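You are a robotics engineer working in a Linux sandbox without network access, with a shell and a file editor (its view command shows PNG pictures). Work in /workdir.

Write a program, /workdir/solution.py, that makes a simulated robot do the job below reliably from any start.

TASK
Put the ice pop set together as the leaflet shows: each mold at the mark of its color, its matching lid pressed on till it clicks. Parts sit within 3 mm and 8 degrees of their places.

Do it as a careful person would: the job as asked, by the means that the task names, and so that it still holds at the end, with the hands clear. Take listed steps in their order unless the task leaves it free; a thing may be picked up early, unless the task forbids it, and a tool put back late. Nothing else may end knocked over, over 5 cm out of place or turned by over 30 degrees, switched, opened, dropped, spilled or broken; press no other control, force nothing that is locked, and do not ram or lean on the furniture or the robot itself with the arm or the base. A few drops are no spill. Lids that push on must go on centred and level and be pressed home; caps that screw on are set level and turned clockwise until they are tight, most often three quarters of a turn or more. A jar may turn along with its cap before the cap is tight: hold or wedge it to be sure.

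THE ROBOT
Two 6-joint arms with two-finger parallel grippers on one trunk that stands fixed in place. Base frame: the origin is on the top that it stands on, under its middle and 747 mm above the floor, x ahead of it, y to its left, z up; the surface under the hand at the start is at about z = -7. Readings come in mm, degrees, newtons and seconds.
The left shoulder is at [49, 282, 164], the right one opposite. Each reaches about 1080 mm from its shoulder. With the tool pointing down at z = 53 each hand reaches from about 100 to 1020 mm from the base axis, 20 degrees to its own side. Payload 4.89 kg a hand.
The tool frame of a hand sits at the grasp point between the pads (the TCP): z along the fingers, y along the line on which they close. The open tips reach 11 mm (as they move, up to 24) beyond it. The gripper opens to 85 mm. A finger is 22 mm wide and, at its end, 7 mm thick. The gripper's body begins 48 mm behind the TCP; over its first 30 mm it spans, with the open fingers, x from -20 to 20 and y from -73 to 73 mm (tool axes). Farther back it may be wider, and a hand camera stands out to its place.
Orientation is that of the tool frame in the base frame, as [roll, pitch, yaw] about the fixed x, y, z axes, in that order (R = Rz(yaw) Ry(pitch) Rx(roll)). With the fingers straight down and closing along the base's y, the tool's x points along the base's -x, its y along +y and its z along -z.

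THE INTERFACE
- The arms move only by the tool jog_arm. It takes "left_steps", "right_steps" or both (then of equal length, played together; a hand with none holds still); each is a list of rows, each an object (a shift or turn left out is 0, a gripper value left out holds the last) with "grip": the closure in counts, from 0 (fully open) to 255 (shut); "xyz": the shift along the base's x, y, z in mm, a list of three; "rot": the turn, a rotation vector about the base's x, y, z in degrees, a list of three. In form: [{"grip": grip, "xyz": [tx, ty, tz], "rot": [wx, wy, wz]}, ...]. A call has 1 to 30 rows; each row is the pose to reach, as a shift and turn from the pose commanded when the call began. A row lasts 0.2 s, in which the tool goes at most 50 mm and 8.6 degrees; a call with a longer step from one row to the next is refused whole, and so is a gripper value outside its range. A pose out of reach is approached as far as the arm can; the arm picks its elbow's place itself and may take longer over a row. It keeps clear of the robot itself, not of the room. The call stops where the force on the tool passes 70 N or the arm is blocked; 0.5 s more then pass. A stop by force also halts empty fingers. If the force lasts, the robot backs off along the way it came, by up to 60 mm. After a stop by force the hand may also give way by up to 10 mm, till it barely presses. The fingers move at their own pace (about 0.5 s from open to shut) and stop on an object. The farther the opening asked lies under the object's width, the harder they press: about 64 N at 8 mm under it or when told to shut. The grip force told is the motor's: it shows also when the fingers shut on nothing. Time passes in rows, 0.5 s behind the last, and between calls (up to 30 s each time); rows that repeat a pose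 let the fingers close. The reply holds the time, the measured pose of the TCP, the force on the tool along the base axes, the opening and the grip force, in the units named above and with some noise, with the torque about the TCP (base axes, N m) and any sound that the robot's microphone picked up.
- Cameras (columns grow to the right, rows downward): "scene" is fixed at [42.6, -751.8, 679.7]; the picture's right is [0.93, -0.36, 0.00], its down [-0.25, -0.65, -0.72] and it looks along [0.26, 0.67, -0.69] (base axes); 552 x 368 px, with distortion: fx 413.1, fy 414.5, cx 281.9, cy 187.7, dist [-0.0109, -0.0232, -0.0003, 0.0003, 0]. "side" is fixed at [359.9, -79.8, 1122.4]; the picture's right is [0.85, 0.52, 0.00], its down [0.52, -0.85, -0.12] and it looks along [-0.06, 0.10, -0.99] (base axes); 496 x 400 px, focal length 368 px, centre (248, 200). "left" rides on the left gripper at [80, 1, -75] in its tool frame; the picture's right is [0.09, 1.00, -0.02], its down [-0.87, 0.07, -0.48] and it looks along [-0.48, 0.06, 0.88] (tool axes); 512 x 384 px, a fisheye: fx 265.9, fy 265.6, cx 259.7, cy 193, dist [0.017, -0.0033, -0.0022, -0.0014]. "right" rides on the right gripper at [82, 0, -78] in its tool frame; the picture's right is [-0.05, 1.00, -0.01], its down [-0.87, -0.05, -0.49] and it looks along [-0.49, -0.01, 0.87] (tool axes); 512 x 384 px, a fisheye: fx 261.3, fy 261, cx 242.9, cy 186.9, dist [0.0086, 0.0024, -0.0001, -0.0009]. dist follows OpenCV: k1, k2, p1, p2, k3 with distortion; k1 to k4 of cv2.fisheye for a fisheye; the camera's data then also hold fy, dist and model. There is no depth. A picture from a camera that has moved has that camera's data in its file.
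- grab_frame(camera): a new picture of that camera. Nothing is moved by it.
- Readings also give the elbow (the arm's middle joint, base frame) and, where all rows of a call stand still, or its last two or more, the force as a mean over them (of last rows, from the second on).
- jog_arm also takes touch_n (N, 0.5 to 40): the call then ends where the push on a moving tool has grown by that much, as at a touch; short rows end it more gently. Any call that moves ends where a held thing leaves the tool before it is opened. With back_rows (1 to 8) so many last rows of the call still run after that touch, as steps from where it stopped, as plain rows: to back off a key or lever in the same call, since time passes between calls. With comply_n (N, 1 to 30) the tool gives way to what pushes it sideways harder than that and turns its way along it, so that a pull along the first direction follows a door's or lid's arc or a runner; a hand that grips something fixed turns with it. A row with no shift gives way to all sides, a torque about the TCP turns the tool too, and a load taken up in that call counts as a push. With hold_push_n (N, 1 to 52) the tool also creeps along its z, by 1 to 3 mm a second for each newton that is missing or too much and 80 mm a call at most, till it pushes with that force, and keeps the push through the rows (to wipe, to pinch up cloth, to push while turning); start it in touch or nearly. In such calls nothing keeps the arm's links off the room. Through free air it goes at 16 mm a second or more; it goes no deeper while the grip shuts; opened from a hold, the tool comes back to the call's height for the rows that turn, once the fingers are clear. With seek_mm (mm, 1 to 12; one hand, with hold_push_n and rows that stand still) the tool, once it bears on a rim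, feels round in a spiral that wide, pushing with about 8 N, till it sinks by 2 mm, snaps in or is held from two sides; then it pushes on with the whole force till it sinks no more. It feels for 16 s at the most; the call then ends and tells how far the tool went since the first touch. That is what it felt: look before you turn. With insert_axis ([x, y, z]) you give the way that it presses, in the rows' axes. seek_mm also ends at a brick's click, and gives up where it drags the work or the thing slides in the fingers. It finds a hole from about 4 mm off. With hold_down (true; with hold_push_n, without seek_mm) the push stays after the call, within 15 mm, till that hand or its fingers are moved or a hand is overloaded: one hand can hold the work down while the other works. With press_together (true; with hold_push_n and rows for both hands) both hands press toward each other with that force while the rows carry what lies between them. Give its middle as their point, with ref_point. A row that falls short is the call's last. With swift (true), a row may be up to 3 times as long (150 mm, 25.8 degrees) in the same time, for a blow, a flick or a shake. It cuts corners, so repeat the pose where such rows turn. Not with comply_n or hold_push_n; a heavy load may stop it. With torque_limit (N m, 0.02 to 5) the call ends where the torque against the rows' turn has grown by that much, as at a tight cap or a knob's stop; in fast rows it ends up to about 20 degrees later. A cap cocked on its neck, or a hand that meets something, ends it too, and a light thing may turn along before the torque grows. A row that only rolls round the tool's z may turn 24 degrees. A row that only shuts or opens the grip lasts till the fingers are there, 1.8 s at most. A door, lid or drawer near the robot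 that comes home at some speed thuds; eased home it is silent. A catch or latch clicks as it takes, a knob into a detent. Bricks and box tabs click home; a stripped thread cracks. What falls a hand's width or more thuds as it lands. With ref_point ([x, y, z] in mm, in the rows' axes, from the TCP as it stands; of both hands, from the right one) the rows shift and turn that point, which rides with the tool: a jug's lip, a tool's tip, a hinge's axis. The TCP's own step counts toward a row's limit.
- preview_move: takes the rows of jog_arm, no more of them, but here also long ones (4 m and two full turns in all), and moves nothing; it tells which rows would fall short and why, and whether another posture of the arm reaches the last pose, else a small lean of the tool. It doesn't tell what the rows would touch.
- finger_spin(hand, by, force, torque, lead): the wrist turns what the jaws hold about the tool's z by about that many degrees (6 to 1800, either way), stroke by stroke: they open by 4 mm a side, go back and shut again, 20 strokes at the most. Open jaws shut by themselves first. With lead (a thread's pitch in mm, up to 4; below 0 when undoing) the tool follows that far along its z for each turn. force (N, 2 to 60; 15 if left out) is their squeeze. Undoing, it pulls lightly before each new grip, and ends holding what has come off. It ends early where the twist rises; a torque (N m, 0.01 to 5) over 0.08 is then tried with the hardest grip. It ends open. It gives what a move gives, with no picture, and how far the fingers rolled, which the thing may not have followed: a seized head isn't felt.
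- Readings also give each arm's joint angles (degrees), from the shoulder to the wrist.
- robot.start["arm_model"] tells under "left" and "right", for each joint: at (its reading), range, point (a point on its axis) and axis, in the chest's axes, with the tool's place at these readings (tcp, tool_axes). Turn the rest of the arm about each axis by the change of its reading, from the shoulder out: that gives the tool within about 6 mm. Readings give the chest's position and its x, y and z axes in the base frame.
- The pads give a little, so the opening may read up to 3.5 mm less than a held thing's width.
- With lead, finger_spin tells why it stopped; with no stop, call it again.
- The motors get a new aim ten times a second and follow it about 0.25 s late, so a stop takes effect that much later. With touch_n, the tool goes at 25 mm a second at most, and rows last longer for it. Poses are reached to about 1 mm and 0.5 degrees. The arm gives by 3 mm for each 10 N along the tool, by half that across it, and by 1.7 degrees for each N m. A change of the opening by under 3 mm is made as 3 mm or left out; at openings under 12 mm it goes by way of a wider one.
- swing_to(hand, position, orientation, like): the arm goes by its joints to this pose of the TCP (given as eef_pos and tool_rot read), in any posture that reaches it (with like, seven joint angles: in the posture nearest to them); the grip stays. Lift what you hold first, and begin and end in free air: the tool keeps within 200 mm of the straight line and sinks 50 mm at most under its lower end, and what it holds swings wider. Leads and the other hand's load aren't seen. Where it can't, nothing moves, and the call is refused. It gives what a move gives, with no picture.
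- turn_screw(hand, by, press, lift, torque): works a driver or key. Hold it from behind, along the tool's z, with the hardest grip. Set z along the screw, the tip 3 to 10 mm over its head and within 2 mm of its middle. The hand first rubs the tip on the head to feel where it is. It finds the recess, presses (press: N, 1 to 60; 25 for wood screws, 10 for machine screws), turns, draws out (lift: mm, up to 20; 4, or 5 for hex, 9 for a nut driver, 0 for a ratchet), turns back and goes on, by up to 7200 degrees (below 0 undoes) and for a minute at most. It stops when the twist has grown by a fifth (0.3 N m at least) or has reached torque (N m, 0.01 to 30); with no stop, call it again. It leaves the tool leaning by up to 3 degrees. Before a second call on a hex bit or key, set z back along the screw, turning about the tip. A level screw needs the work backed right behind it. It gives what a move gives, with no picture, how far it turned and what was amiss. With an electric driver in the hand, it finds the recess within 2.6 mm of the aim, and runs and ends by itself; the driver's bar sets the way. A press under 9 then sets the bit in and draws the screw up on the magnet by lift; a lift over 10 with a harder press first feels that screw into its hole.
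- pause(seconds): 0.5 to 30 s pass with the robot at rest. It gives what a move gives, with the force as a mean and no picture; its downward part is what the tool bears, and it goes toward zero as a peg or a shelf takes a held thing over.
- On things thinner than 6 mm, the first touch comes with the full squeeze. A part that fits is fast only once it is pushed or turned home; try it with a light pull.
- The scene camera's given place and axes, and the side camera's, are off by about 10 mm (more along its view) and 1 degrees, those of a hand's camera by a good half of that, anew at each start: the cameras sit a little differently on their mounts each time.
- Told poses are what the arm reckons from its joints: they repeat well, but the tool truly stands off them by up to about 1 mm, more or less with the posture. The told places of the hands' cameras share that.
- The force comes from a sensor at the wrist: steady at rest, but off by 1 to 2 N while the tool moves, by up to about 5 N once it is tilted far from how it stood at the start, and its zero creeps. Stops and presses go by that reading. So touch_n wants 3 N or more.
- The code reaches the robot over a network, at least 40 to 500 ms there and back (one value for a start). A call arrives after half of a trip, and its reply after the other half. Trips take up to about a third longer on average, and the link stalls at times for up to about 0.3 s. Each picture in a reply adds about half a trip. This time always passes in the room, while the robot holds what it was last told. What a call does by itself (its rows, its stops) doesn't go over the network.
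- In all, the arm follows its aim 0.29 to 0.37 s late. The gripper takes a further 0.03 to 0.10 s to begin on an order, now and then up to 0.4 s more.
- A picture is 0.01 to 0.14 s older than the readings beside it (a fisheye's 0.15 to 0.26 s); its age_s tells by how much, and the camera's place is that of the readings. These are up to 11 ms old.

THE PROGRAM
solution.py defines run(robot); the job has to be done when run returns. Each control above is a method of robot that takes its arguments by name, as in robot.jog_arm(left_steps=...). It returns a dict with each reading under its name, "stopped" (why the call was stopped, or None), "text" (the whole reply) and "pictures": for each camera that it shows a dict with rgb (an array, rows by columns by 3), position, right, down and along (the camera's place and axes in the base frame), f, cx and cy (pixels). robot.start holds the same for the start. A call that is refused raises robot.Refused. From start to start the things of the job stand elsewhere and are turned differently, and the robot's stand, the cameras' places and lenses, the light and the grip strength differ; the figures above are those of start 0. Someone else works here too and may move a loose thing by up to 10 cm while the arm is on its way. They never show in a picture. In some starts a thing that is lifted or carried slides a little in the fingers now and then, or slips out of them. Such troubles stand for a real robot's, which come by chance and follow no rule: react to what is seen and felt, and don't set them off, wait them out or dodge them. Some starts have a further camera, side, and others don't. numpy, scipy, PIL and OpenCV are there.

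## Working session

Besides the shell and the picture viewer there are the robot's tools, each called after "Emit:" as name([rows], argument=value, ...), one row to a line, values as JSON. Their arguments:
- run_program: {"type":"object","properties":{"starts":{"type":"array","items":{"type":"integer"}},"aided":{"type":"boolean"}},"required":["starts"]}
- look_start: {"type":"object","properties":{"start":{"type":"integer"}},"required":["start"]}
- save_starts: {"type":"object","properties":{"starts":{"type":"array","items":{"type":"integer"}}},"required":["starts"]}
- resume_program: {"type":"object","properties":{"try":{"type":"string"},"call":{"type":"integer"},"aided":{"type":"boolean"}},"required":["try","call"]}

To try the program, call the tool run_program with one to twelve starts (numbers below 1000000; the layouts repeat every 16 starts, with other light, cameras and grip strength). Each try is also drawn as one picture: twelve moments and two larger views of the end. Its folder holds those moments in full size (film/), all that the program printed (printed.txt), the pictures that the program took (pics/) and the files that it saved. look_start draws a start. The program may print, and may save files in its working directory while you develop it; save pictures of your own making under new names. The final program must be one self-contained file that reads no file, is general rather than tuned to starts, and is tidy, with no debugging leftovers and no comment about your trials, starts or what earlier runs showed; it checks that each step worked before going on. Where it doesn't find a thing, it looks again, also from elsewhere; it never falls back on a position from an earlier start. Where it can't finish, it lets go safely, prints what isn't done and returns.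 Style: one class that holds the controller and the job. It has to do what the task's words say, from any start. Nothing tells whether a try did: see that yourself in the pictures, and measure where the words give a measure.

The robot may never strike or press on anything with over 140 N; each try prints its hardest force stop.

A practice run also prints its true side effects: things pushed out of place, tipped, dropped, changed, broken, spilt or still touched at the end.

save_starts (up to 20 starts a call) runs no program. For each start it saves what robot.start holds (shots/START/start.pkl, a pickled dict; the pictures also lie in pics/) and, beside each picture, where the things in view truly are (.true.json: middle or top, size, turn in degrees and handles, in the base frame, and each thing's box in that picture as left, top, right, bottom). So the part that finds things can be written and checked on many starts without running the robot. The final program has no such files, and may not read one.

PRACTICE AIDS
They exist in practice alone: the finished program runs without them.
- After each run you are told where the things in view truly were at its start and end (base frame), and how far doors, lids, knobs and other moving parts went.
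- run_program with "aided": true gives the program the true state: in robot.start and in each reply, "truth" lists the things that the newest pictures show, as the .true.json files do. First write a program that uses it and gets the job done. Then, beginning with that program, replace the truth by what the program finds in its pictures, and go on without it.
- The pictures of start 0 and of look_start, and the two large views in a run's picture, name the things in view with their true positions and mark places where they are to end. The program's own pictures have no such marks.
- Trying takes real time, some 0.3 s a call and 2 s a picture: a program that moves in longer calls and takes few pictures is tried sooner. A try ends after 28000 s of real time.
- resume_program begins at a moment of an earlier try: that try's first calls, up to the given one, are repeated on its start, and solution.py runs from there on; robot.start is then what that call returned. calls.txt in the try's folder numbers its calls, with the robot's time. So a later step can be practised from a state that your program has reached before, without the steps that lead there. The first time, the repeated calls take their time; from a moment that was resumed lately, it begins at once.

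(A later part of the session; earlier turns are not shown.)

```bash
cd /workdir && cat src/30_see.py
```

```text
    # ------------------------------------------------------------ seeing

    def picture(self, hand):
        self.take_reading(self.robot.pause(seconds=0.5))
        shot = self.robot.grab_frame(camera=hand)["pictures"][hand]
        axes = Rotation.from_matrix(np.array([shot["right"], shot["down"], shot["along"]]).T)
        view = SimpleNamespace(
            hand=hand, raw=shot["rgb"], told=pose_of(axes.as_matrix(), shot["position"]),
            focal=np.array([shot["f"], shot["fy"]]), centre=np.array([shot["cx"], shot["cy"]]),
            lens=np.r_[shot["dist"][::-1], 1.0],
            robot=np.r_[self.body("left").whole, self.body("right").whole, TRUNK])
        return self.develop(view)

    def develop(self, view):
        """Apply what is known of the camera's mount and color cast to a view."""
        view.pose = view.told @ self.mount[view.hand]
        balanced = (view.raw * self.gains[view.hand] / 255).astype(np.float32)
        view.rgb = cv2.GaussianBlur(balanced, (0, 0), 0.6)
        view.hsv = cv2.cvtColor(view.rgb, cv2.COLOR_RGB2HSV)
        return view

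    def look(self, hand, target, distance, heading, dip, reserved=()):
        """A list with the view from the free viewpoint nearest to the one asked for, if there is one.

        The viewpoint also leaves room for the other arm in the reserved postures.
        """
        others, boxes = [self.body(OTHER[hand]), *reserved], self.obstacles()
        changes = sorted(product((0, 60, 130), (0, 25, -25, 55, -55, 90, -90), (0, -15, 15, -30)),
                         key=lambda change: np.abs(change) @ [0.6, 1, 1.5])
        tools = (shift(target) @ turn((heading + aside) * Z) @ turn((dip + steeper - 90) * Y)
                 @ shift((distance + farther) * Z) @ turn(29 * Y) @ DOWN @ shift([-81, 0, 77])
                 for farther, aside, steeper in changes)
        free = (tool for tool in tools
                if all(self.room_at(hand, tool, other, boxes, WIDE_OPEN) > 15 for other in others))
        for tool in islice(free, 0, 20, 4):
            poses = self.route(hand, tool)
            if poses:
                self.arrive(hand, poses)
                self.set_opening(hand, WIDE_OPEN)
                return [self.picture(hand)]
        return []

    @staticmethod
    def visible(view, points, boxes):
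        """Which points lie in the picture, behind neither a box nor the robot."""
        eye, pixels = view.pose[:3, 3], project(view, points)
        rays, spheres = unit(points - eye), view.robot[:, :3] - eye
        along = rays @ spheres.T
        behind_robot = (((spheres ** 2).sum(1) - along ** 2 < (view.robot[:, 3] + 1.5) ** 2)
                        & (along > 25) & (along < length(points - eye)[:, None] + 5))
        return (np.all((pixels > 4) & (pixels < np.subtract(view.raw.shape[1::-1], 5)), axis=1)
                & (rays @ view.pose[:3, 2] > 0.53) & ~behind_robot.any(1)
                & ~screened(boxes, eye, points))

    @staticmethod
    def blobs(view, color, z, least, most, level):
        """Patches of a color whose area, taken to lie at height z, is within the bounds."""
        mask = (likeness(view.hsv, color) > level).astype(np.uint8)
        mask = cv2.morphologyEx(mask, cv2.MORPH_CLOSE, np.ones((3, 3), np.uint8))
        count, labels, stats, centres = cv2.connectedComponentsWithStats(mask)
        found = []
        for label in range(1, count):
            point = at_height(view, centres[label], z)
            area = stats[label, 4] * (length(point - view.pose[:3, 3]) / view.focal[0]) ** 2
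            if least < area < most:
                found.append(SimpleNamespace(color=color, pixel=centres[label], point=point,
                                             size=stats[label, 4], mask=labels == label, view=view))
        return found

    def patches(self, thing, views, unexplained):
        """Blobs that may show a thing; if so asked, without what its mark and its twin cover."""
        bounds = (250, 9000) if thing.color in COLORS else (12000, 70000)
        twin, found = self.twin(thing), []
        for view in views:
            covered = 0
            if unexplained and twin:
                covered = silhouette(view, [self.mark(thing.color)], self.frame.pose)
                if twin.pose is not None:
                    covered |= silhouette(view, self.pieces(twin), twin.pose)
                covered = cv2.dilate(covered, np.ones((7, 7), np.uint8))
            found += self.blobs(view, thing.color, self.table + 30, *bounds, 0.35 + covered)
        return [blob for blob in found if length(blob.point - blob.view.pose[:3, 3]) < SIGHT]

    def mark(self, color):
        return prism(28, 12, 0.2, -0.1, 0, MARKS[self.slots[color][0]]) * self.scale

    def painted(self, thing, pose):
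        """The pieces of a thing that show by their color, and these colors."""
        if thing is self.frame:
            return [self.mark(color) for color in COLORS], COLORS
        pieces = self.pieces(thing, pose)
        return pieces, [thing.color] * len(pieces)

    def edges(self, view, thing, pose, boxes, reach):
        """Seek the picture's edges within reach (pixels) of the thing's outline at this pose."""
        eye = view.pose[:3, 3]
        pieces, colors = self.painted(thing, pose)
        spacing = 5.0 if thing.kind in ("stand", "block") else 2.0
        local_eye = apply(inverse(pose), eye)
        points, normals, numbers = outline(pieces, local_eye, spacing)
        pale = (thing.kind == "mold") & (numbers == 0)
        pale[pale] = glancing(MOLD_FACES, local_eye / self.scale, (points - normals)[pale] / self.scale)
        points, normals = apply(pose, points), normals @ pose[:3, :3].T
        visible = self.visible(view, points, boxes)
        blends = screened(self.boxes([self.twin(thing)]), eye, 4 * (points + 1.5 * normals) - 3 * eye)
        seen = visible & ~pale & ~blends
        if seen.sum() < 12 or length(pose[:3, 3] - eye) > SIGHT:
            return None
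        points, normals, colors = points[seen], normals[seen], np.array(colors)[numbers[seen]]
        pixel_size = np.maximum(length(points - eye) / view.focal[0], 0.7)
        steps = np.arange(-reach - 2.5, reach + 2.6, 0.5)
        across = normals[:, None] * np.outer(pixel_size, steps)[..., None]
        strips = sample(view.rgb, project(view, points[:, None] + across))
        hsv = cv2.cvtColor(strips, cv2.COLOR_RGB2HSV)
        inside = np.zeros(hsv.shape[:2])
        for color in set(colors):
            inside[colors == color] = likeness(hsv[colors == color], color)
        fall = np.clip(inside[:, :-8] - inside[:, 8:], 0, 1)
        change = strips[:, 5:-3] - strips[:, 3:-5]
        contrast = length(change - 0.6 * change.mean(2, keepdims=True))
        strength = contrast * np.minimum(fall, 0.5) * (1 - 0.5 * (steps[4:-4] / (reach + 0.5)) ** 2)
        rows, best = np.arange(len(points)), strength[:, 1:-1].argmax(1) + 1
        before, peak, after = (contrast[rows, best + k] for k in (-1, 0, 1))
        fraction = np.clip((after - before) / np.maximum(4 * peak - 2 * (before + after), 1e-6), -1, 1)
        return SimpleNamespace(points=points, normals=normals, pixel_size=pixel_size,
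                               miss=steps[best + 4] + fraction / 2, share=visible.mean(),
                               sure=np.clip((fall[rows, best] - 0.1) / 0.3, 0, 1))

    def fit(self, thing, guess, views, slack, reach=8, axes=np.eye(3)):
        """Fit a thing's outline to the views, with so much slack along and about the axes.

        The result has the pose, the share of the seen outline that lies on edges (score), how much
        more of it does than doesn't (merit) and the greatest share that one view shows (seen).
        """
        boxes = self.boxes(other for other in self.things if other is not thing)
        pose, strayed, prior = guess, np.zeros(6), np.diag(1.0 / np.square(slack))
        for reach in [r for r in (24, 16, 12, 8, 8, 5, 5, 3, 3, 2, 2) if r <= reach]:
            found = [e for e in (self.edges(view, thing, pose, boxes, reach) for view in views) if e]
            pivot = apply(pose, self.middle(thing))
            matrix, pull = prior.copy(), -prior @ strayed
            for e in found:
                levers = np.radians(np.cross(e.points - pivot, e.normals))
                slopes = np.c_[e.normals @ axes, levers @ axes] / e.pixel_size[:, None]
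                weights = 0.3 * e.sure / (1 + (3 * e.miss / reach) ** 2) / reach
                matrix += slopes.T * weights @ slopes
                pull += slopes.T * weights @ e.miss
            step = np.linalg.solve(matrix, pull)
            strayed += step
            pose = shift(pivot + axes @ step[:3]) @ turn(axes @ step[3:]) @ shift(-pivot) @ pose
        hits = [e.sure * (np.abs(e.miss) < 1.2) for e in found]
        return SimpleNamespace(pose=pose, middle=apply(pose, self.middle(thing)),
                               score=np.concatenate(hits).mean() if hits else 0.0,
                               merit=sum((hit - 0.5) @ (1 / e.pixel_size) for hit, e in zip(hits, found)),
                               seen=max((e.share for e in found), default=0.0))

    def find_marks(self, view, z):
        """The pose at height z that explains most marks in a view, and each color's slot."""
        blobs = [blob for color in COLORS for blob in self.blobs(view, color, z, 90, 650, 0.25)]
        marks = MARKS * self.scale
        best = (0.0, None, {})
        for one, two in combinations(blobs, 2):
            seen = two.point - one.point
            for i, j in product(self.slots[one.color], self.slots[two.color]):
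                span = marks[j] - marks[i]
                if i == j or one.color == two.color or abs(length(seen) / length(span) - 1) > 0.18:
                    continue
                spread = marks * length(seen) / length(span)
                angle = np.degrees(np.arctan2(np.cross(span, seen)[2], span @ seen))
                pose = shift(one.point) @ turn(angle * Z) @ shift(-spread[i])
                gaps = cdist([blob.point for blob in blobs], apply(pose, spread))
                near = {blobs[b].color: (k, gaps[b, k]) for k, b in enumerate(gaps.argmin(0))
                        if gaps[b, k] < 10 and k in self.slots[blobs[b].color]}
                merit = sum(1 - gap / 30 for _, gap in near.values())
                if len(near) >= 4 and merit > best[0]:
                    best = (merit, pose, {color: [k] for color, (k, _) in near.items()})
        return best[1:]

    def overlap(self, blob, thing, pose):
        """How alike a blob and the thing's silhouette are, their middles laid on each other."""
        pixels = cv2.findNonZero(silhouette(blob.view, self.pieces(thing, pose), pose))
        if pixels is None:
            return 0.0
        pixels = np.round(pixels[:, 0] - pixels.mean(0) + blob.pixel).astype(int)
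        columns, rows = np.clip(pixels, 0, np.subtract(blob.mask.shape[::-1], 1)).T
        common = blob.mask[rows, columns].sum()
        return common / (len(pixels) + blob.size - common)

    def sites(self, thing, views, resting):
        """Blobs that may show the thing, with the tilts that it may have and its middle for each.

        A resting thing's height is known. Any other is placed where the rays of two blobs meet.
        """
        blobs = self.patches(thing, views, unexplained=False)
        if resting:
            for blob in blobs:
                yield [blob], [(tilt, at_height(blob.view, blob.pixel, self.table + self.scale * z))
                               for tilt, z in RESTS[thing.kind]]
        else:
            for pair, point in crossings(self.patches(thing, views, unexplained=True) + blobs):
                yield pair, [(tilt, point) for tilt in TILTS]

    def spot(self, thing, views, taken, resting):
        """The good fits of a thing anywhere in the views, but for at the places taken."""
        slack, reach = (RESTING if resting else FREE, 12) if thing.color in COLORS else (LEVEL, 24)
        fits = [self.fit(thing, self.seat(thing, slot), views, FREE, reach)
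                for slot in range(0 if resting else 6)]
        for blobs, options in self.sites(thing, views, resting):
            explained = taken + [fit.middle for fit in fits if fit.score > 0.85]
            if any(length(place - point) < 15 for place in explained for _, point in options):
                continue
            guesses = []
            for tilt, point in options:
                if np.any(point < [-100, -760, self.table - 10]) or np.any(point > [850, 760, 200]):
                    continue
                poses = [shift(point) @ turn(yaw * Z) @ turn(tilt) @ shift(-self.middle(thing))
                         for yaw in range(0, 360 if length(tilt) % 180 else 180, 15)]
                merits = np.array([np.mean([self.overlap(blob, thing, pose) for blob in blobs])
                                   for pose in poses])
                peaks = merits >= np.maximum(np.roll(merits, 1), np.roll(merits, -1)).clip(0.4)
                guesses += [(merits[k], poses[k]) for k in np.flatnonzero(peaks)]
            for _, pose in sorted(guesses, key=lambda guess: -guess[0])[:4]:
                pose = self.fit(thing, pose, [blob.view for blob in blobs], slack, reach).pose
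                fits.append(self.fit(thing, pose, views, slack, 5))
        solid = self.boxes(part for part in self.parts.values() if part.seated)
        return [fit for fit in fits if fit.seen > 0.6 and fit.score > 0.62
                and box_gap(np.array([[*fit.middle + 4 * Z, 0]]), solid) > 0]

    def find_leaflet(self, views):
        """The pose of the leaflet's page, from the two bold stands that are drawn on it; or None."""
        blobs = [blob for view in views for level in (0.15, 0.5)
                 for blob in self.blobs(view, "teal", self.table + 100, 150, 6000, level)]
        points = [point for _, point in crossings(blobs) if point[0] > 450]
        span, best = DRAWINGS[0] - DRAWINGS[1], (30, None)
        for upper, lower in product(points, repeat=2):
            seen = upper - lower
            size = length(seen) / length(span)
            heading = turn(np.degrees(np.arctan2(seen[1], seen[0]) - np.arctan2(span[1], span[0])) * Z)
            feet = [upper, lower] - apply(heading, DRAWINGS * size)
            miss = np.abs(feet[:, 2] - self.table).sum()
            if 0.85 < size < 1.15 and heading[0, 1] > 0.85 and miss < best[0]:
                best = (miss, shift([*feet[0, :2], self.table]) @ heading @ turn(LEAFLET_SLOPE * X))
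        return best[1]

    def find_wall(self, views, heading):
        """A point on the table's left edge, along which a wall stands, and its outward normal."""
        offsets = np.arange(500.0, 780.0, 2)
        ranked = []
        for yaw in heading + np.arange(-8, 8.1, 0.5):
            line = apply(shift([330, 0, self.table]) @ turn(yaw * Z), np.linspace(-200 * X, 200 * X, 80))
            sharpness = 0
            for view in views:
                strip = sample(view.rgb, project(view, line[:, None] + np.outer(offsets, Y)))
                strip = cv2.blur(np.log(strip + 0.05), (1, 7))
                step = strip[:, 4:] - strip[:, :-4]
                sharpness += length(step[:, 4:-4] - (step[:, 8:] + step[:, :-8]) / 2).clip(0, 0.06).mean(0)
            ranked.append((sharpness.max(), yaw, offsets[6 + sharpness.argmax()]))
        _, yaw, offset = max(ranked)
        return np.array([330, offset, 0]), turn(yaw * Z)[:3, 1]
```

```bash
cd /workdir && cat src/40_know.py src/50_plan.py
```

```text
    # ------------------------------------------------------------ getting to know the scene

    def read_marks(self, hand):
        """Find the frame on the table and read which color belongs to which hole."""
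        aims = ((440, 0, 0), (440, 120, -30), (440, -120, 30), (330, 0, 0), (520, 0, 40),
                (350, 200, 0), (350, -200, 0))
        for view in chain.from_iterable(self.look(hand, [x, y, self.table], 470, heading, 78)
                                        for x, y, heading in aims):
            smooth = cv2.blur(view.raw, (5, 5)).reshape(-1, 3)
            white = smooth[smooth.min(1) >= np.percentile(smooth.min(1), 99)].mean(0)
            self.gains[hand] = white.mean() / white
            pose, slots = self.find_marks(self.develop(view), self.table + FRAME_ON_TABLE)
            if len(slots) == 6:
                self.slots = slots
            if pose is not None and len(self.slots["red"]) == 1:
                self.frame.pose = pose
                return
        raise RuntimeError("the frame's marks aren't found")

    def sight_marks(self, hand):
        """Views of the frame from all round, each with the pixels of the marks' middles."""
        viewpoints = ((400, 0, 85), (290, 0, 55), (270, -55, 60), (260, -110, 78),
                      (255, -50, 95), (255, 50, 95), (260, 110, 78), (270, 55, 60))
        sightings = []
        for view in chain.from_iterable(self.look(hand, self.frame.pose[:3, 3], *viewpoint)
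                                        for viewpoint in viewpoints):
            pose, _ = self.find_marks(view, self.frame.pose[2, 3])
            if pose is not None:
                result = self.fit(self.frame, pose, [view], FREE, 12)
                if result.score > 0.7 and result.seen > 0.7:
                    self.frame.pose = pose
                    sightings.append((view, result.pose))
        return sightings

    def solve_mounts(self, sightings):
        """Fit the cameras' mounts, the set's scale and the frame's pose as each hand saw it.

        Returns these and the worst view's miss in pixels.
        """
        def unpack(values):
            return [(shift(v[:3]) @ turn(v[3:6]), shift(v[6:9]) @ turn(v[9] * Z))
                    for v in values[1:].reshape(-1, 10)]

        def misses(values):
            rows = []
            for (mount, frame), seen in zip(unpack(values), sightings.values()):
                for view, pose in seen:
                    mounted = SimpleNamespace(**{**vars(view), "pose": view.told @ mount})
                    rows.append(project(mounted, apply(frame, MARKS * values[0]))
                                - project(view, apply(pose, MARKS * self.scale)))
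            return np.ravel(rows)

        guess = [self.scale]
        for seen in sightings.values():
            pose = seen[-1][1]
            guess += [0] * 6 + [*pose[:3, 3], np.degrees(np.arctan2(pose[1, 0], pose[0, 0]))]
        result = least_squares(misses, guess, x_scale="jac")
        worst = length(result.fun.reshape(-1, 6, 2)).mean(1).max()
        return unpack(result.x), result.x[0], worst

    def calibrate(self):
        """Learn the cameras' mounts and color casts, the set's scale and the table's height."""
        sightings = {}
        for hand in HANDS:
            self.park(OTHER[hand])
            for _ in range(4):
                self.read_marks(hand)
                seen = self.sight_marks(hand)
                if len(seen) >= 6 and self.solve_mounts({hand: seen})[2] < 1.2:
                    break
            else:
                raise RuntimeError(f"the {hand} camera's views of the frame don't agree")
            sightings[hand] = seen
            bar = np.linspace(-80 * X, 80 * X, 9)[None]
            white = np.concatenate([sample(view.raw, project(view, apply(pose, bar)))[0]
                                    for view, pose in seen]) + 1.0
            self.gains[hand] = np.median(white.mean(1, keepdims=True) / white, axis=0)
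        solved, self.scale, _ = self.solve_mounts(sightings)
        self.mount = {hand: mount for hand, (mount, _) in zip(HANDS, solved)}
        self.frame.pose = solved[-1][1]
        self.table = np.mean([frame[2, 3] for _, frame in solved]) - FRAME_ON_TABLE * self.scale

    def notice(self, views):
        """Bring the poses of the loose things up to date."""
        for color in ("wood", "teal", *COLORS):
            things = [thing for thing in self.things
                      if thing.color == color and not thing.seated and thing.in_tool is None]
            claims, taken, doubtful = [], [], []
            for thing in things:
                sure = False
                if thing.pose is not None:
                    fit = self.fit(thing, thing.pose, views, RESTING if color in COLORS else LEVEL, 5)
                    if fit.seen > 0.7 and fit.score > 0.7 and fit.merit > thing.merit / 2:
                        claims.append((max(fit.merit, thing.merit), thing, fit.pose))
                    elif fit.seen < 0.5 or fit.score > 0.35:
                        claims.append((thing.merit, thing, thing.pose))
                    elif color not in COLORS:
                        claims.append((0.0, thing, thing.pose))
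                    sure = fit.seen > 0.7 and fit.score > 0.85
                if sure:
                    taken.append(fit.middle)
                if not sure or fit.merit < 50:
                    doubtful.append(thing)
            claims += [(fit.merit, thing, fit.pose) for thing in doubtful
                       for fit in self.spot(thing, views, taken, resting=True)]
            taken = []
            for thing in things:
                thing.pose, thing.merit = None, 0.0
            for merit, thing, pose in sorted(claims, key=lambda claim: -claim[0]):
                middle = apply(pose, self.middle(thing))
                if thing.pose is None and all(length((middle - place)[:2]) > 25 for place in taken):
                    thing.pose, thing.merit = pose, merit
                    taken.append(middle)

    def sweep(self, hand):
        """Look over the middle of the table and the hand's side of it."""
        self.park(OTHER[hand])
        side = SIDE[hand]
        views = self.look(hand, [280, 0, self.table], 470, 0, 90)
        self.notice(views)
        views += self.look(hand, [330, 330 * side, self.table], 420, 0, 92)
        views += self.look(hand, [500, 300 * side, self.table], 420, -20 * side, 75)
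        if not views:
            raise RuntimeError(f"the {hand} camera gets no view of the table")
        self.notice(views)
        return views

    def survey(self):
        """Find the leaflet, the loose things and the walls."""
        views = []
        for y, distance in ((-80, 480), (80, 480), (0, 380), (180, 400), (-160, 400)):
            views += self.look("right", [660, y, 110], distance, 0, 45)
            self.leaflet.pose = self.find_leaflet(views)
            if self.leaflet.pose is not None:
                break
        else:
            raise RuntimeError("the leaflet isn't found")
        ahead = unit(self.leaflet.pose[:3, 1] * [1, 1, 0])
        self.bounds["far"] = (self.leaflet.pose[:3, 3] + 230 * ahead, ahead)
        self.sweep("right")
        self.surveyed = True
        self.bounds["left"] = self.find_wall(self.sweep("left"), np.degrees(np.arcsin(ahead[1])))

    def inspect(self, thing, hand, target):
        """Look closely at a place from two sides. Returns the views and the best fit of the thing."""
        self.park(OTHER[hand])
        away = target - self.shoulder[hand]
        heading = np.degrees(np.arctan2(away[1], away[0])) + 10 * thing.troubles * self.rng.normal()
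        distance = 250 if thing.color in COLORS else 330
        views = self.look(hand, target, distance, heading - 65, 68)
        views += self.look(hand, target, distance, heading + 65, 68)
        self.notice(views)
        if thing is self.frame:
            guesses = [self.find_marks(view, self.table + z)[0] for view in views for z in (20, 50, 80)]
            if thing.seated:
                guesses = [thing.pose] + [self.find_marks(view, thing.pose[2, 3])[0] for view in views]
            fits = [self.fit(thing, pose, views, LEVEL if thing.seated else FREE, 16)
                    for pose in guesses if pose is not None]
        else:
            twin = self.twin(thing)
            loose = twin and twin.merit > 50 and not twin.seated
            taken = [apply(twin.pose, self.middle(twin))] if loose else []
            fits = self.spot(thing, views, taken, resting=True)
            if thing.color in COLORS and not any(fit.score > 0.8 for fit in fits):
                fits += self.spot(thing, views, taken, resting=False)
        return views, max((fit for fit in fits if fit.score > 0.62), key=lambda fit: fit.merit, default=None)

    def follow_up(self, thing, hands, places):
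        """Inspect a few places, and those that turn up there. Returns close views of the thing."""
        visited = []
        while places and len(visited) < 4:
            visited.append(np.minimum(places[0], [np.inf, np.inf, self.table + 80]))
            hand = max(hands, key=lambda hand: SIDE[hand] * visited[-1][1])
            views, fit = self.inspect(thing, hand, visited[-1])
            if fit and length((fit.middle - visited[-1])[:2]) < 60:
                thing.pose, thing.merit = thing.pose if thing.seated else fit.pose, fit.merit
                self.relocate(thing, fit.pose)
                return views
            places = [place for place in places + self.clues(thing, views)
                      if length((place - np.array(visited))[:, :2]).min() > 50]
            if fit:
                places.insert(0, fit.middle)
        return []

    def locate(self, thing):
        """Find a thing where it was last seen, or else anywhere. Returns close views of it."""
        hands = [hand for hand in HANDS if self.held[hand] is None]
        self.headroom = 80.0 if thing.troubles else 0.0
        try:
            self.back_off()
            for sweeper in (None, *hands[::1 if thing.kind == "mold" else -1]):
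                views = self.sweep(sweeper) if sweeper else []
                places = [] if thing.pose is None else [apply(thing.pose, self.middle(thing))]
                views = self.follow_up(thing, hands, places + self.clues(thing, views))
                if views:
                    return views
        finally:
            self.headroom = 0.0
        raise RuntimeError(f"the {thing.name} isn't found")

    def clues(self, thing, views):
        """Places where something of the thing's color shows that nothing known accounts for."""
        if thing is self.frame:
            poses = [self.find_marks(view, self.table + 50)[0] for view in views]
            return [pose[:3, 3] for pose in poses if pose is not None]
        known = self.boxes([self.leaflet, self.block])
        blobs = [blob for blob in self.patches(thing, views, unexplained=True)
                 if np.all(np.abs(blob.point[:2] - [350, 0]) < [450, 700])
                 and self.visible(blob.view, blob.point[None], known)[0]]
        blobs.sort(key=lambda blob: -(likeness(blob.view.hsv[blob.mask], thing.color) > 0.9).sum())
        return [blob.point for blob in blobs[:3]]

    # ------------------------------------------------------------ planning

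    def grasp_of(self, hand):
        """The hand's grasp on what it holds. A grasp has the tool's pose in the thing's axes."""
        return SimpleNamespace(tool=inverse(self.held[hand].in_tool), width=self.opening(hand))

    def top_grasps(self, thing):
        """The two grasps from straight above."""
        tips, width, spare = TOP_GRASPS[thing.kind]
        width *= self.scale
        tool = shift((tips * self.scale + tip_reach(width)) * Z) @ DOWN
        return [SimpleNamespace(tool=tool @ turn(flip * Z), width=width, depth=0.0,
                                opening=width + spare, cost=0.0) for flip in (0, 180)]

    def side_grasps(self, thing):
        """Grasps across a part, from roughly above, as deep as what it lies on allows."""
        floor = max(apply(thing.pose, np.concatenate(self.pieces(thing)))[:, 2].min() - 1, self.table)
        leans = [0] if thing.pose[2, 2] > 0.9 else [0, 11, -11, 22, -22]
        for (z, widths, cost), face, lean, pitch, flip in product(
                WAISTS[thing.kind], range(4), leans, range(-48, 85, 12), (0, 180)):
            width = widths[face % 2] * self.scale
            tool = (shift(z * self.scale * Z) @ turn((90 * face + lean) * Z) @ turn((90 + pitch) * X)
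                    @ turn((90 + flip) * Z))
            across, closing, ahead, height = (thing.pose @ tool)[2]
            if ahead < -0.55:
                spare = height - floor - 3 - 11 * abs(across) - (width / 2 + 14) * abs(closing)
                depth = min(spare / -ahead, 13)
                if depth > 1.5:
                    tilt = np.degrees(np.arccos(min(-ahead, 1)))
                    yield SimpleNamespace(
                        tool=tool @ shift((depth - tip_reach(width)) * Z), width=width, depth=depth,
                        opening=width + 16, cost=4 + cost + (lean / 6) ** 2 + tilt / 9 + 10 / depth)

    def approach_room(self, hand, tool, opening, other, boxes):
        """The least room on the straight way in along the fingers."""
        room = np.inf
        for back in np.linspace(0, APPROACH, 4):
            room = min(room, self.room_at(hand, tool @ shift(-back * Z), other, boxes, opening))
            if room < -4:
                break
        return room

    def fitted_in(self, hand, thing, grasp, other, boxes):
        """A grasp and its room. In a tight spot the fingers open less, then also go less deep."""
        room = self.approach_room(hand, thing.pose @ grasp.tool, grasp.opening, other, boxes)
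        for wanted, back in ((4, 0), (1.2, max(grasp.depth - 3, 0))):
            if -9 < room < wanted:
                grasp = SimpleNamespace(tool=grasp.tool @ shift(-back * Z), width=grasp.width,
                                        opening=grasp.width + 9, cost=grasp.cost + 4)
                room = self.approach_room(hand, thing.pose @ grasp.tool, grasp.opening, other, boxes)
        return grasp, room

    def ranked_grasps(self, thing):
        """The free grasps of a thing where it is, as (cost, hand, grasp), the best first."""
        grasps = [] if thing is self.frame else list(self.side_grasps(thing))
        own = self.boxes([thing])
        grasps = [grasp for grasp in grasps if box_gap(
            moved(thing.pose @ grasp.tool, gripper_spheres(round(grasp.width + 12))), own) > 0]
        if thing.pose[2, 2] > 0.6:
            grasps += self.top_grasps(thing)
        boxes, ranked = self.obstacles(thing), []
        for hand in HANDS:
            other = self.parked(OTHER[hand])
            for grasp in grasps:
                grasp, room = self.fitted_in(hand, thing, grasp, other, boxes)
                room += 0.5 * thing.troubles
                if room > 1.2:
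                    reach_over = (max(0, 50 - SIDE[hand] * (thing.pose @ grasp.tool)[1, 3]) / 140) ** 2
                    variety = thing.troubles * self.rng.random()
                    ranked.append((grasp.cost + reach_over + variety + 40 / min(room, 12), hand, grasp))
        return sorted(ranked, key=lambda choice: choice[0])

    def seat(self, thing, slot=None):
        """The pose at which a thing belongs, or that which it would have in another slot."""
        if thing is self.frame:
            return self.stand.pose @ shift(FRAME_ON_STAND * self.scale * Z)
        hole = HOLES[self.slots[thing.color][0] if slot is None else slot]
        sunk = FLANGE if thing.kind == "mold" else FLANGE - RIM + PLATE
        return self.frame.pose @ shift((hole - sunk * Z) * self.scale)

    def easiest_turn(self, hand, thing, grasp, pose, yaws):
        """The pose, turned by one of the yaws, at which the hand sets a thing down best; or None."""
        beneath = [self.frame, self.twin(thing) if thing.kind == "lid" else None]
        other, boxes, best = self.parked(OTHER[hand]), self.obstacles(thing, *beneath), (-np.inf, None)
        for yaw in yaws:
            turned = pose_of((turn(yaw * Z) @ pose)[:3, :3], pose[:3, 3])
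            room = min(self.room_at(hand, shift(up * Z) @ turned @ grasp.tool, other, boxes,
                                    grasp.width + RELEASE) for up in (0, 30, HOVER))
            if room > 1.5:
                merit = min(room, 20) - abs(self.solve(hand, turned @ grasp.tool)[5]) / 10
                best = max(best, (merit, turned), key=lambda choice: choice[0])
        return best[1]

    def layings(self, hand):
        """Poses of the tool at which what it holds, or else its fingers, are just above the table."""
        thing, grasp, boxes = self.held[hand], self.grasp_of(hand), self.obstacles()
        fingers = moved(grasp.tool, gripper_spheres(round(grasp.width + RELEASE)))
        spheres = np.r_[fingers, np.pad(np.concatenate(self.pieces(thing)), ((0, 0), (0, 1)))]
        rests = [turn(tilt) @ turn(flip * Z) for tilt, _ in RESTS[thing.kind] for flip in (0, 180)]
        spots = sorted(product(range(330, 540, 35), range(-330, 340, 55), [self.table]),
                       key=lambda spot: abs(spot[1]) / 8 - box_gap(np.array([[*spot, 0]]), boxes))
        for rest in sorted(rests, key=lambda rest: (rest @ grasp.tool)[2, 2]):
            height = 3 - (moved(rest, spheres) @ [0, 0, 1, -1]).min()
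            for spot in spots[:8]:
                pose = shift(spot + height * Z) @ rest
                pose = self.easiest_turn(hand, thing, grasp, pose, range(0, 360, 30))
                if pose is not None:
                    yield pose @ grasp.tool

    def meeting(self, giver, thing, held):
        """A pose at which the giver can hand a part over, and the taker's grasp; or None."""
        taker, boxes, best = OTHER[giver], self.obstacles(thing), (7, None)
        wrist = -held.tool[:3, 2]
        roll = turn(np.degrees(np.arctan2(wrist[1], -wrist[0])) * Z)
        for place, heading, tilt in product(MEETINGS, (0, 25, -25), (45, 25, 65)):
            pose = (shift(place + self.table * Z) @ turn((heading + 90 * SIDE[taker]) * Z)
                    @ turn(tilt * Y) @ roll @ shift(-self.middle(thing)))
            joints = self.solve(giver, pose @ held.tool)
            if joints is None or box_gap(moved(pose, rod(0 * Z, 100 * Z, 30)), boxes) < 25:
                continue
            for grasp in self.top_grasps(thing):
                room = self.approach_room(taker, pose @ grasp.tool, grasp.opening,
                                          self.body(giver, joints, held.width), boxes)
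                if room > best[0]:
                    other = self.body(taker, self.solve(taker, pose @ grasp.tool), grasp.width)
                    room = min(room, self.approach_room(giver, pose @ held.tool, held.width + RELEASE,
                                                        other, boxes))
                if room > best[0] + 1:
                    best = (room, (pose, grasp))
            if best[0] > 12:
                break
        return best[1]

    def next_step(self, hand, thing, grasp):
        """With this grasp, the step that brings a thing nearer to its seat; or None."""
        tips = apply(grasp.tool, tip_reach(grasp.width) * Z)
        if grasp.tool[2, 2] < -0.6 and tips[2] > (TOP_GRASPS[thing.kind][0] - 5) * self.scale:
            seat = self.easiest_turn(hand, thing, grasp, self.seat(thing), (0, 180))
            return None if seat is None else partial(self.set_in, hand, seat)
        if thing is self.frame or grasp.tool[2, 0] > 0 or self.easiest_turn(
                OTHER[hand], thing, self.top_grasps(thing)[0], self.seat(thing), (0, 180)) is None:
            return None
        plan = self.meeting(hand, thing, grasp)
        return plan and partial(self.hand_over, hand, *plan)

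    def choices(self, thing):
        """Hands and grasps to try: first the good ones that lead on, then the best of all."""
        ranked = self.ranked_grasps(thing)
        yield from islice(((hand, grasp) for cost, hand, grasp in ranked[:30]
                           if cost < ranked[0][0] + 9 and self.next_step(hand, thing, grasp)), 4)
        yield from ((hand, grasp) for _, hand, grasp in ranked[:6])

    def pushes(self, thing):
        """Strokes (hand, start, shift) that push a lying part into the open, the best first."""
        boxes, spheres = self.obstacles(thing), moved(thing.pose, self.spheres(thing))
        middle = apply(thing.pose, self.middle(thing))
        strokes = []
        for heading in range(0, 360, 20):
            way = turn(heading * Z)[:3, 0]
            gaps = [box_gap(moved(shift(way * far), spheres), boxes) for far in (0, 15, 30, STROKE)]
            if min(gaps) > min(gaps[0], 0) - 2:
                outlying = length((middle + STROKE * way)[:2] - [400, 0])
                strokes.append((outlying / 3 - min(gaps[-1], 50) + 5 * self.rng.random(), heading, way))
        for _, heading, way in sorted(strokes):
            behind = ((middle - spheres[:, :3]) @ way).max() + 20
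            tips = np.r_[(middle - behind * way)[:2], max(middle[2] - 8, self.table + 9)]
            stroke = (STROKE + 10) * way
            for lean, hand, spin in product((0 * X, 22 * X, -22 * X, 22 * Y, -22 * Y), HANDS, range(4)):
                tool = (shift(tips) @ turn(heading * Z) @ turn(lean) @ turn(90 * spin * Z) @ DOWN
                        @ shift(-tip_reach(0) * Z))
                other = self.parked(OTHER[hand])
                if all(self.approach_room(hand, shift(part * stroke) @ tool, 0, other, boxes) > 3
                       for part in (0, 0.5, 1)):
                    yield hand, tool, stroke
```

```bash
cd /workdir && cat src/dev.py src/t_job.py lg.sh
```

```text
import pickle, time, traceback
np.set_printoptions(suppress=True, precision=2, linewidth=200)
def zxz(p): return np.r_[p[:3,3], np.degrees(np.arctan2(p[1,0],p[0,0])), np.degrees(np.arccos(np.clip(p[2,2],-1,1)))].round(1).tolist()
class Spy:
    def __init__(s, robot): s.r=robot; s.start=robot.start; s.Refused=robot.Refused; s.log=[('start',{},robot.start)]; s.truth=robot.start.get('truth')
    def __getattr__(s, name):
        def call(**kw):
            try: r=getattr(s.r,name)(**kw)
            except s.Refused as e: s.log.append((name,kw,str(e))); raise
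            s.log.append(name); s.truth=r.get('truth') or s.truth
            return r
        return call
    def save(s): pickle.dump(s.log,open('log.pkl','wb'))
KINDS={'drying block':('block',29),'ice pop mold':('mold',43),'stick lid':('lid',48.3),'ice pop stand':('stand',35.75),'mold frame':('frame',0.15),'ice pop set leaflet':('leaflet',0)}
def true_poses(truth):
    sc=[t['size'][0]/{'ice pop stand':252,'mold frame':242}[t['name']] for t in truth if t['name'] in('ice pop stand','mold frame')]
    if sc: true_poses.scale=np.mean(sc)
    return [(KINDS[t['name']][0], shift(t['centre'])@turn(t['yaw']*Z)@turn(t['tilt']*X)@shift(-KINDS[t['name']][1]*true_poses.scale*Z)) for t in truth if t['name'] in KINDS]
def draw(j,v,items,sc=1):
    im=cv2.resize(np.ascontiguousarray(v.raw[...,::-1]),None,fx=sc,fy=sc,interpolation=cv2.INTER_CUBIC)
    for pieces,pose,col in items:
        pts=apply(pose,outline(pieces,apply(inverse(pose),v.pose[:3,3]),2.5)[0])
        for p in project(v,pts):
            cv2.circle(im,tuple(((p+.5)*sc-.5).round().astype(int).tolist()),0,col,-1)
    return im
def draw_world(j,v,sc=1): return draw(j,v,[(j.pieces(t),t.pose,(255,0,255)) for t in j.things if t.pose is not None],sc)
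import sys
class Dev(IcePopJob):
    views=[]; out=open('log.txt','w')
    def say(s,*a): print(len(s.robot.log)-1,*a,file=s.out,flush=True)
    def picture(s,h):
        v=super().picture(h); v.truth=s.robot.truth; v.call=len(s.robot.log)-1; v.tool=s.tool(h); v.reading={k:x for k,x in s.reading.items() if k not in('pictures','truth')}
        v.things=[dict(vars(t)) for t in s.things]; v.held={k:t and t.name for k,t in s.held.items()}
        s.views.append({k:x for k,x in vars(v).items() if k not in('rgb','hsv')}); return v
    def take_reading(s,r):
        if r.get('heard') or (r.get('stopped') and 'as was asked' not in r['stopped']): s.say('!!',r.get('heard'),r.get('stopped'),r['left_wrist_force'],r['right_wrist_force'])
        super().take_reading(r)
    def jog(s,h,rows,**o):
        r=super().jog(h,rows,**o); who=sys._getframe(1).f_code.co_name
        if 'hold_push_n' in o or who=='press': s.say('  push',o.get('hold_push_n'),o.get('seek_mm'),s.tool(h)[:3,3],s.reading[h+'_wrist_force'])
        return r
    def follow(s,h,poses,**o):
        r=super().follow(h,poses,**o)
        if r: s.say('  touch',sys._getframe(1).f_code.co_name,o,difference(poses[-1],s.tool(h))[0].round(1))
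        return r
    def arrive(s,h,poses,**o):
        try: super().arrive(h,poses,**o)
        except RuntimeError:
            s.say('!! arrive',h,'at',s.joints(h).tolist(),'other',s.joints(OTHER[h]).tolist(),'goal',s.solve(h,poses[-1])); raise
    def route(s,h,goal):
        r=super().route(h,goal)
        if r is None: s.say('!! noway',sys._getframe(1).f_code.co_name,h,'at',s.joints(h).tolist(),'other',s.joints(OTHER[h]).tolist(),'goal',s.solve(h,goal))
        return r
    def fit(s,t,guess,views,*a):
        f=super().fit(t,guess,views,*a); who=sys._getframe(1).f_code.co_name
        if who in('spot','notice','sight_marks'): return f
        m=shift(s.middle(t)); d=difference(guess@m,f.pose@m); e=''
        if s.robot.truth:
            c=[q@turn(a*Z)@m for k,q in true_poses(s.robot.truth) if k==t.kind for a in(0,180)]
            if c: e=min((difference(q,f.pose@m) for q in c),key=lambda d:length(d[0])+length(d[1])); e='err %.1f %.1f'%(length(e[0]),length(e[1]))
        s.say('  fit',who,t.name,'score %.2f seen %.2f moved %.1f %.1f'%(f.score,f.seen,length(d[0]),length(d[1])),e)
        return f
def wrap(name):
    def f(s,*a,**k):
        s.say(name,*[x if isinstance(x,str) else getattr(x,'name','') for x in a])
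        try: r=getattr(IcePopJob,name)(s,*a,**k)
        except RuntimeError as e: s.say('!! error in',name,e); raise
        if name=='take': s.say('  width %.1f want %.1f cost %.1f'%(s.opening(a[0]),a[2].width,a[2].cost),s.reading[a[0]+'_grasp_force'],s.reading[a[0]+'_wrist_force'])
        if name=='finish' and not all(t.seated for t in s.things if t is s.now): s.say('!! not seated'); print('not seated',s.now.name)
        return r
    setattr(Dev,name,f)
for n in 'locate inspect sweep pick take hand_over lay_down set_in nudge try_pull finish'.split(): wrap(n)
def home(s,t): s.now=t; s.say('==',t.name); IcePopJob.bring_home(s,t)
Dev.bring_home=home
def run(robot):
    j=Dev(Spy(robot))
    if j.robot.truth: true_poses(j.robot.truth)
    try: j.run()
    except Exception: traceback.print_exc()
    j.say('cpu',time.process_time())
    pickle.dump(dict(views=j.views,state={k:x for k,x in vars(j).items() if k not in('robot',)}),open('survey.pkl','wb'))
#!/bin/bash
# lg.sh run "thing": that thing's part of the log
awk -v t="$2" '$2=="==" {on=index($0,t)} on' /workdir/runs/$1/log.txt | grep -v -E ' (inspect|take|locate) ' | cut -c1-${3:-170}
```

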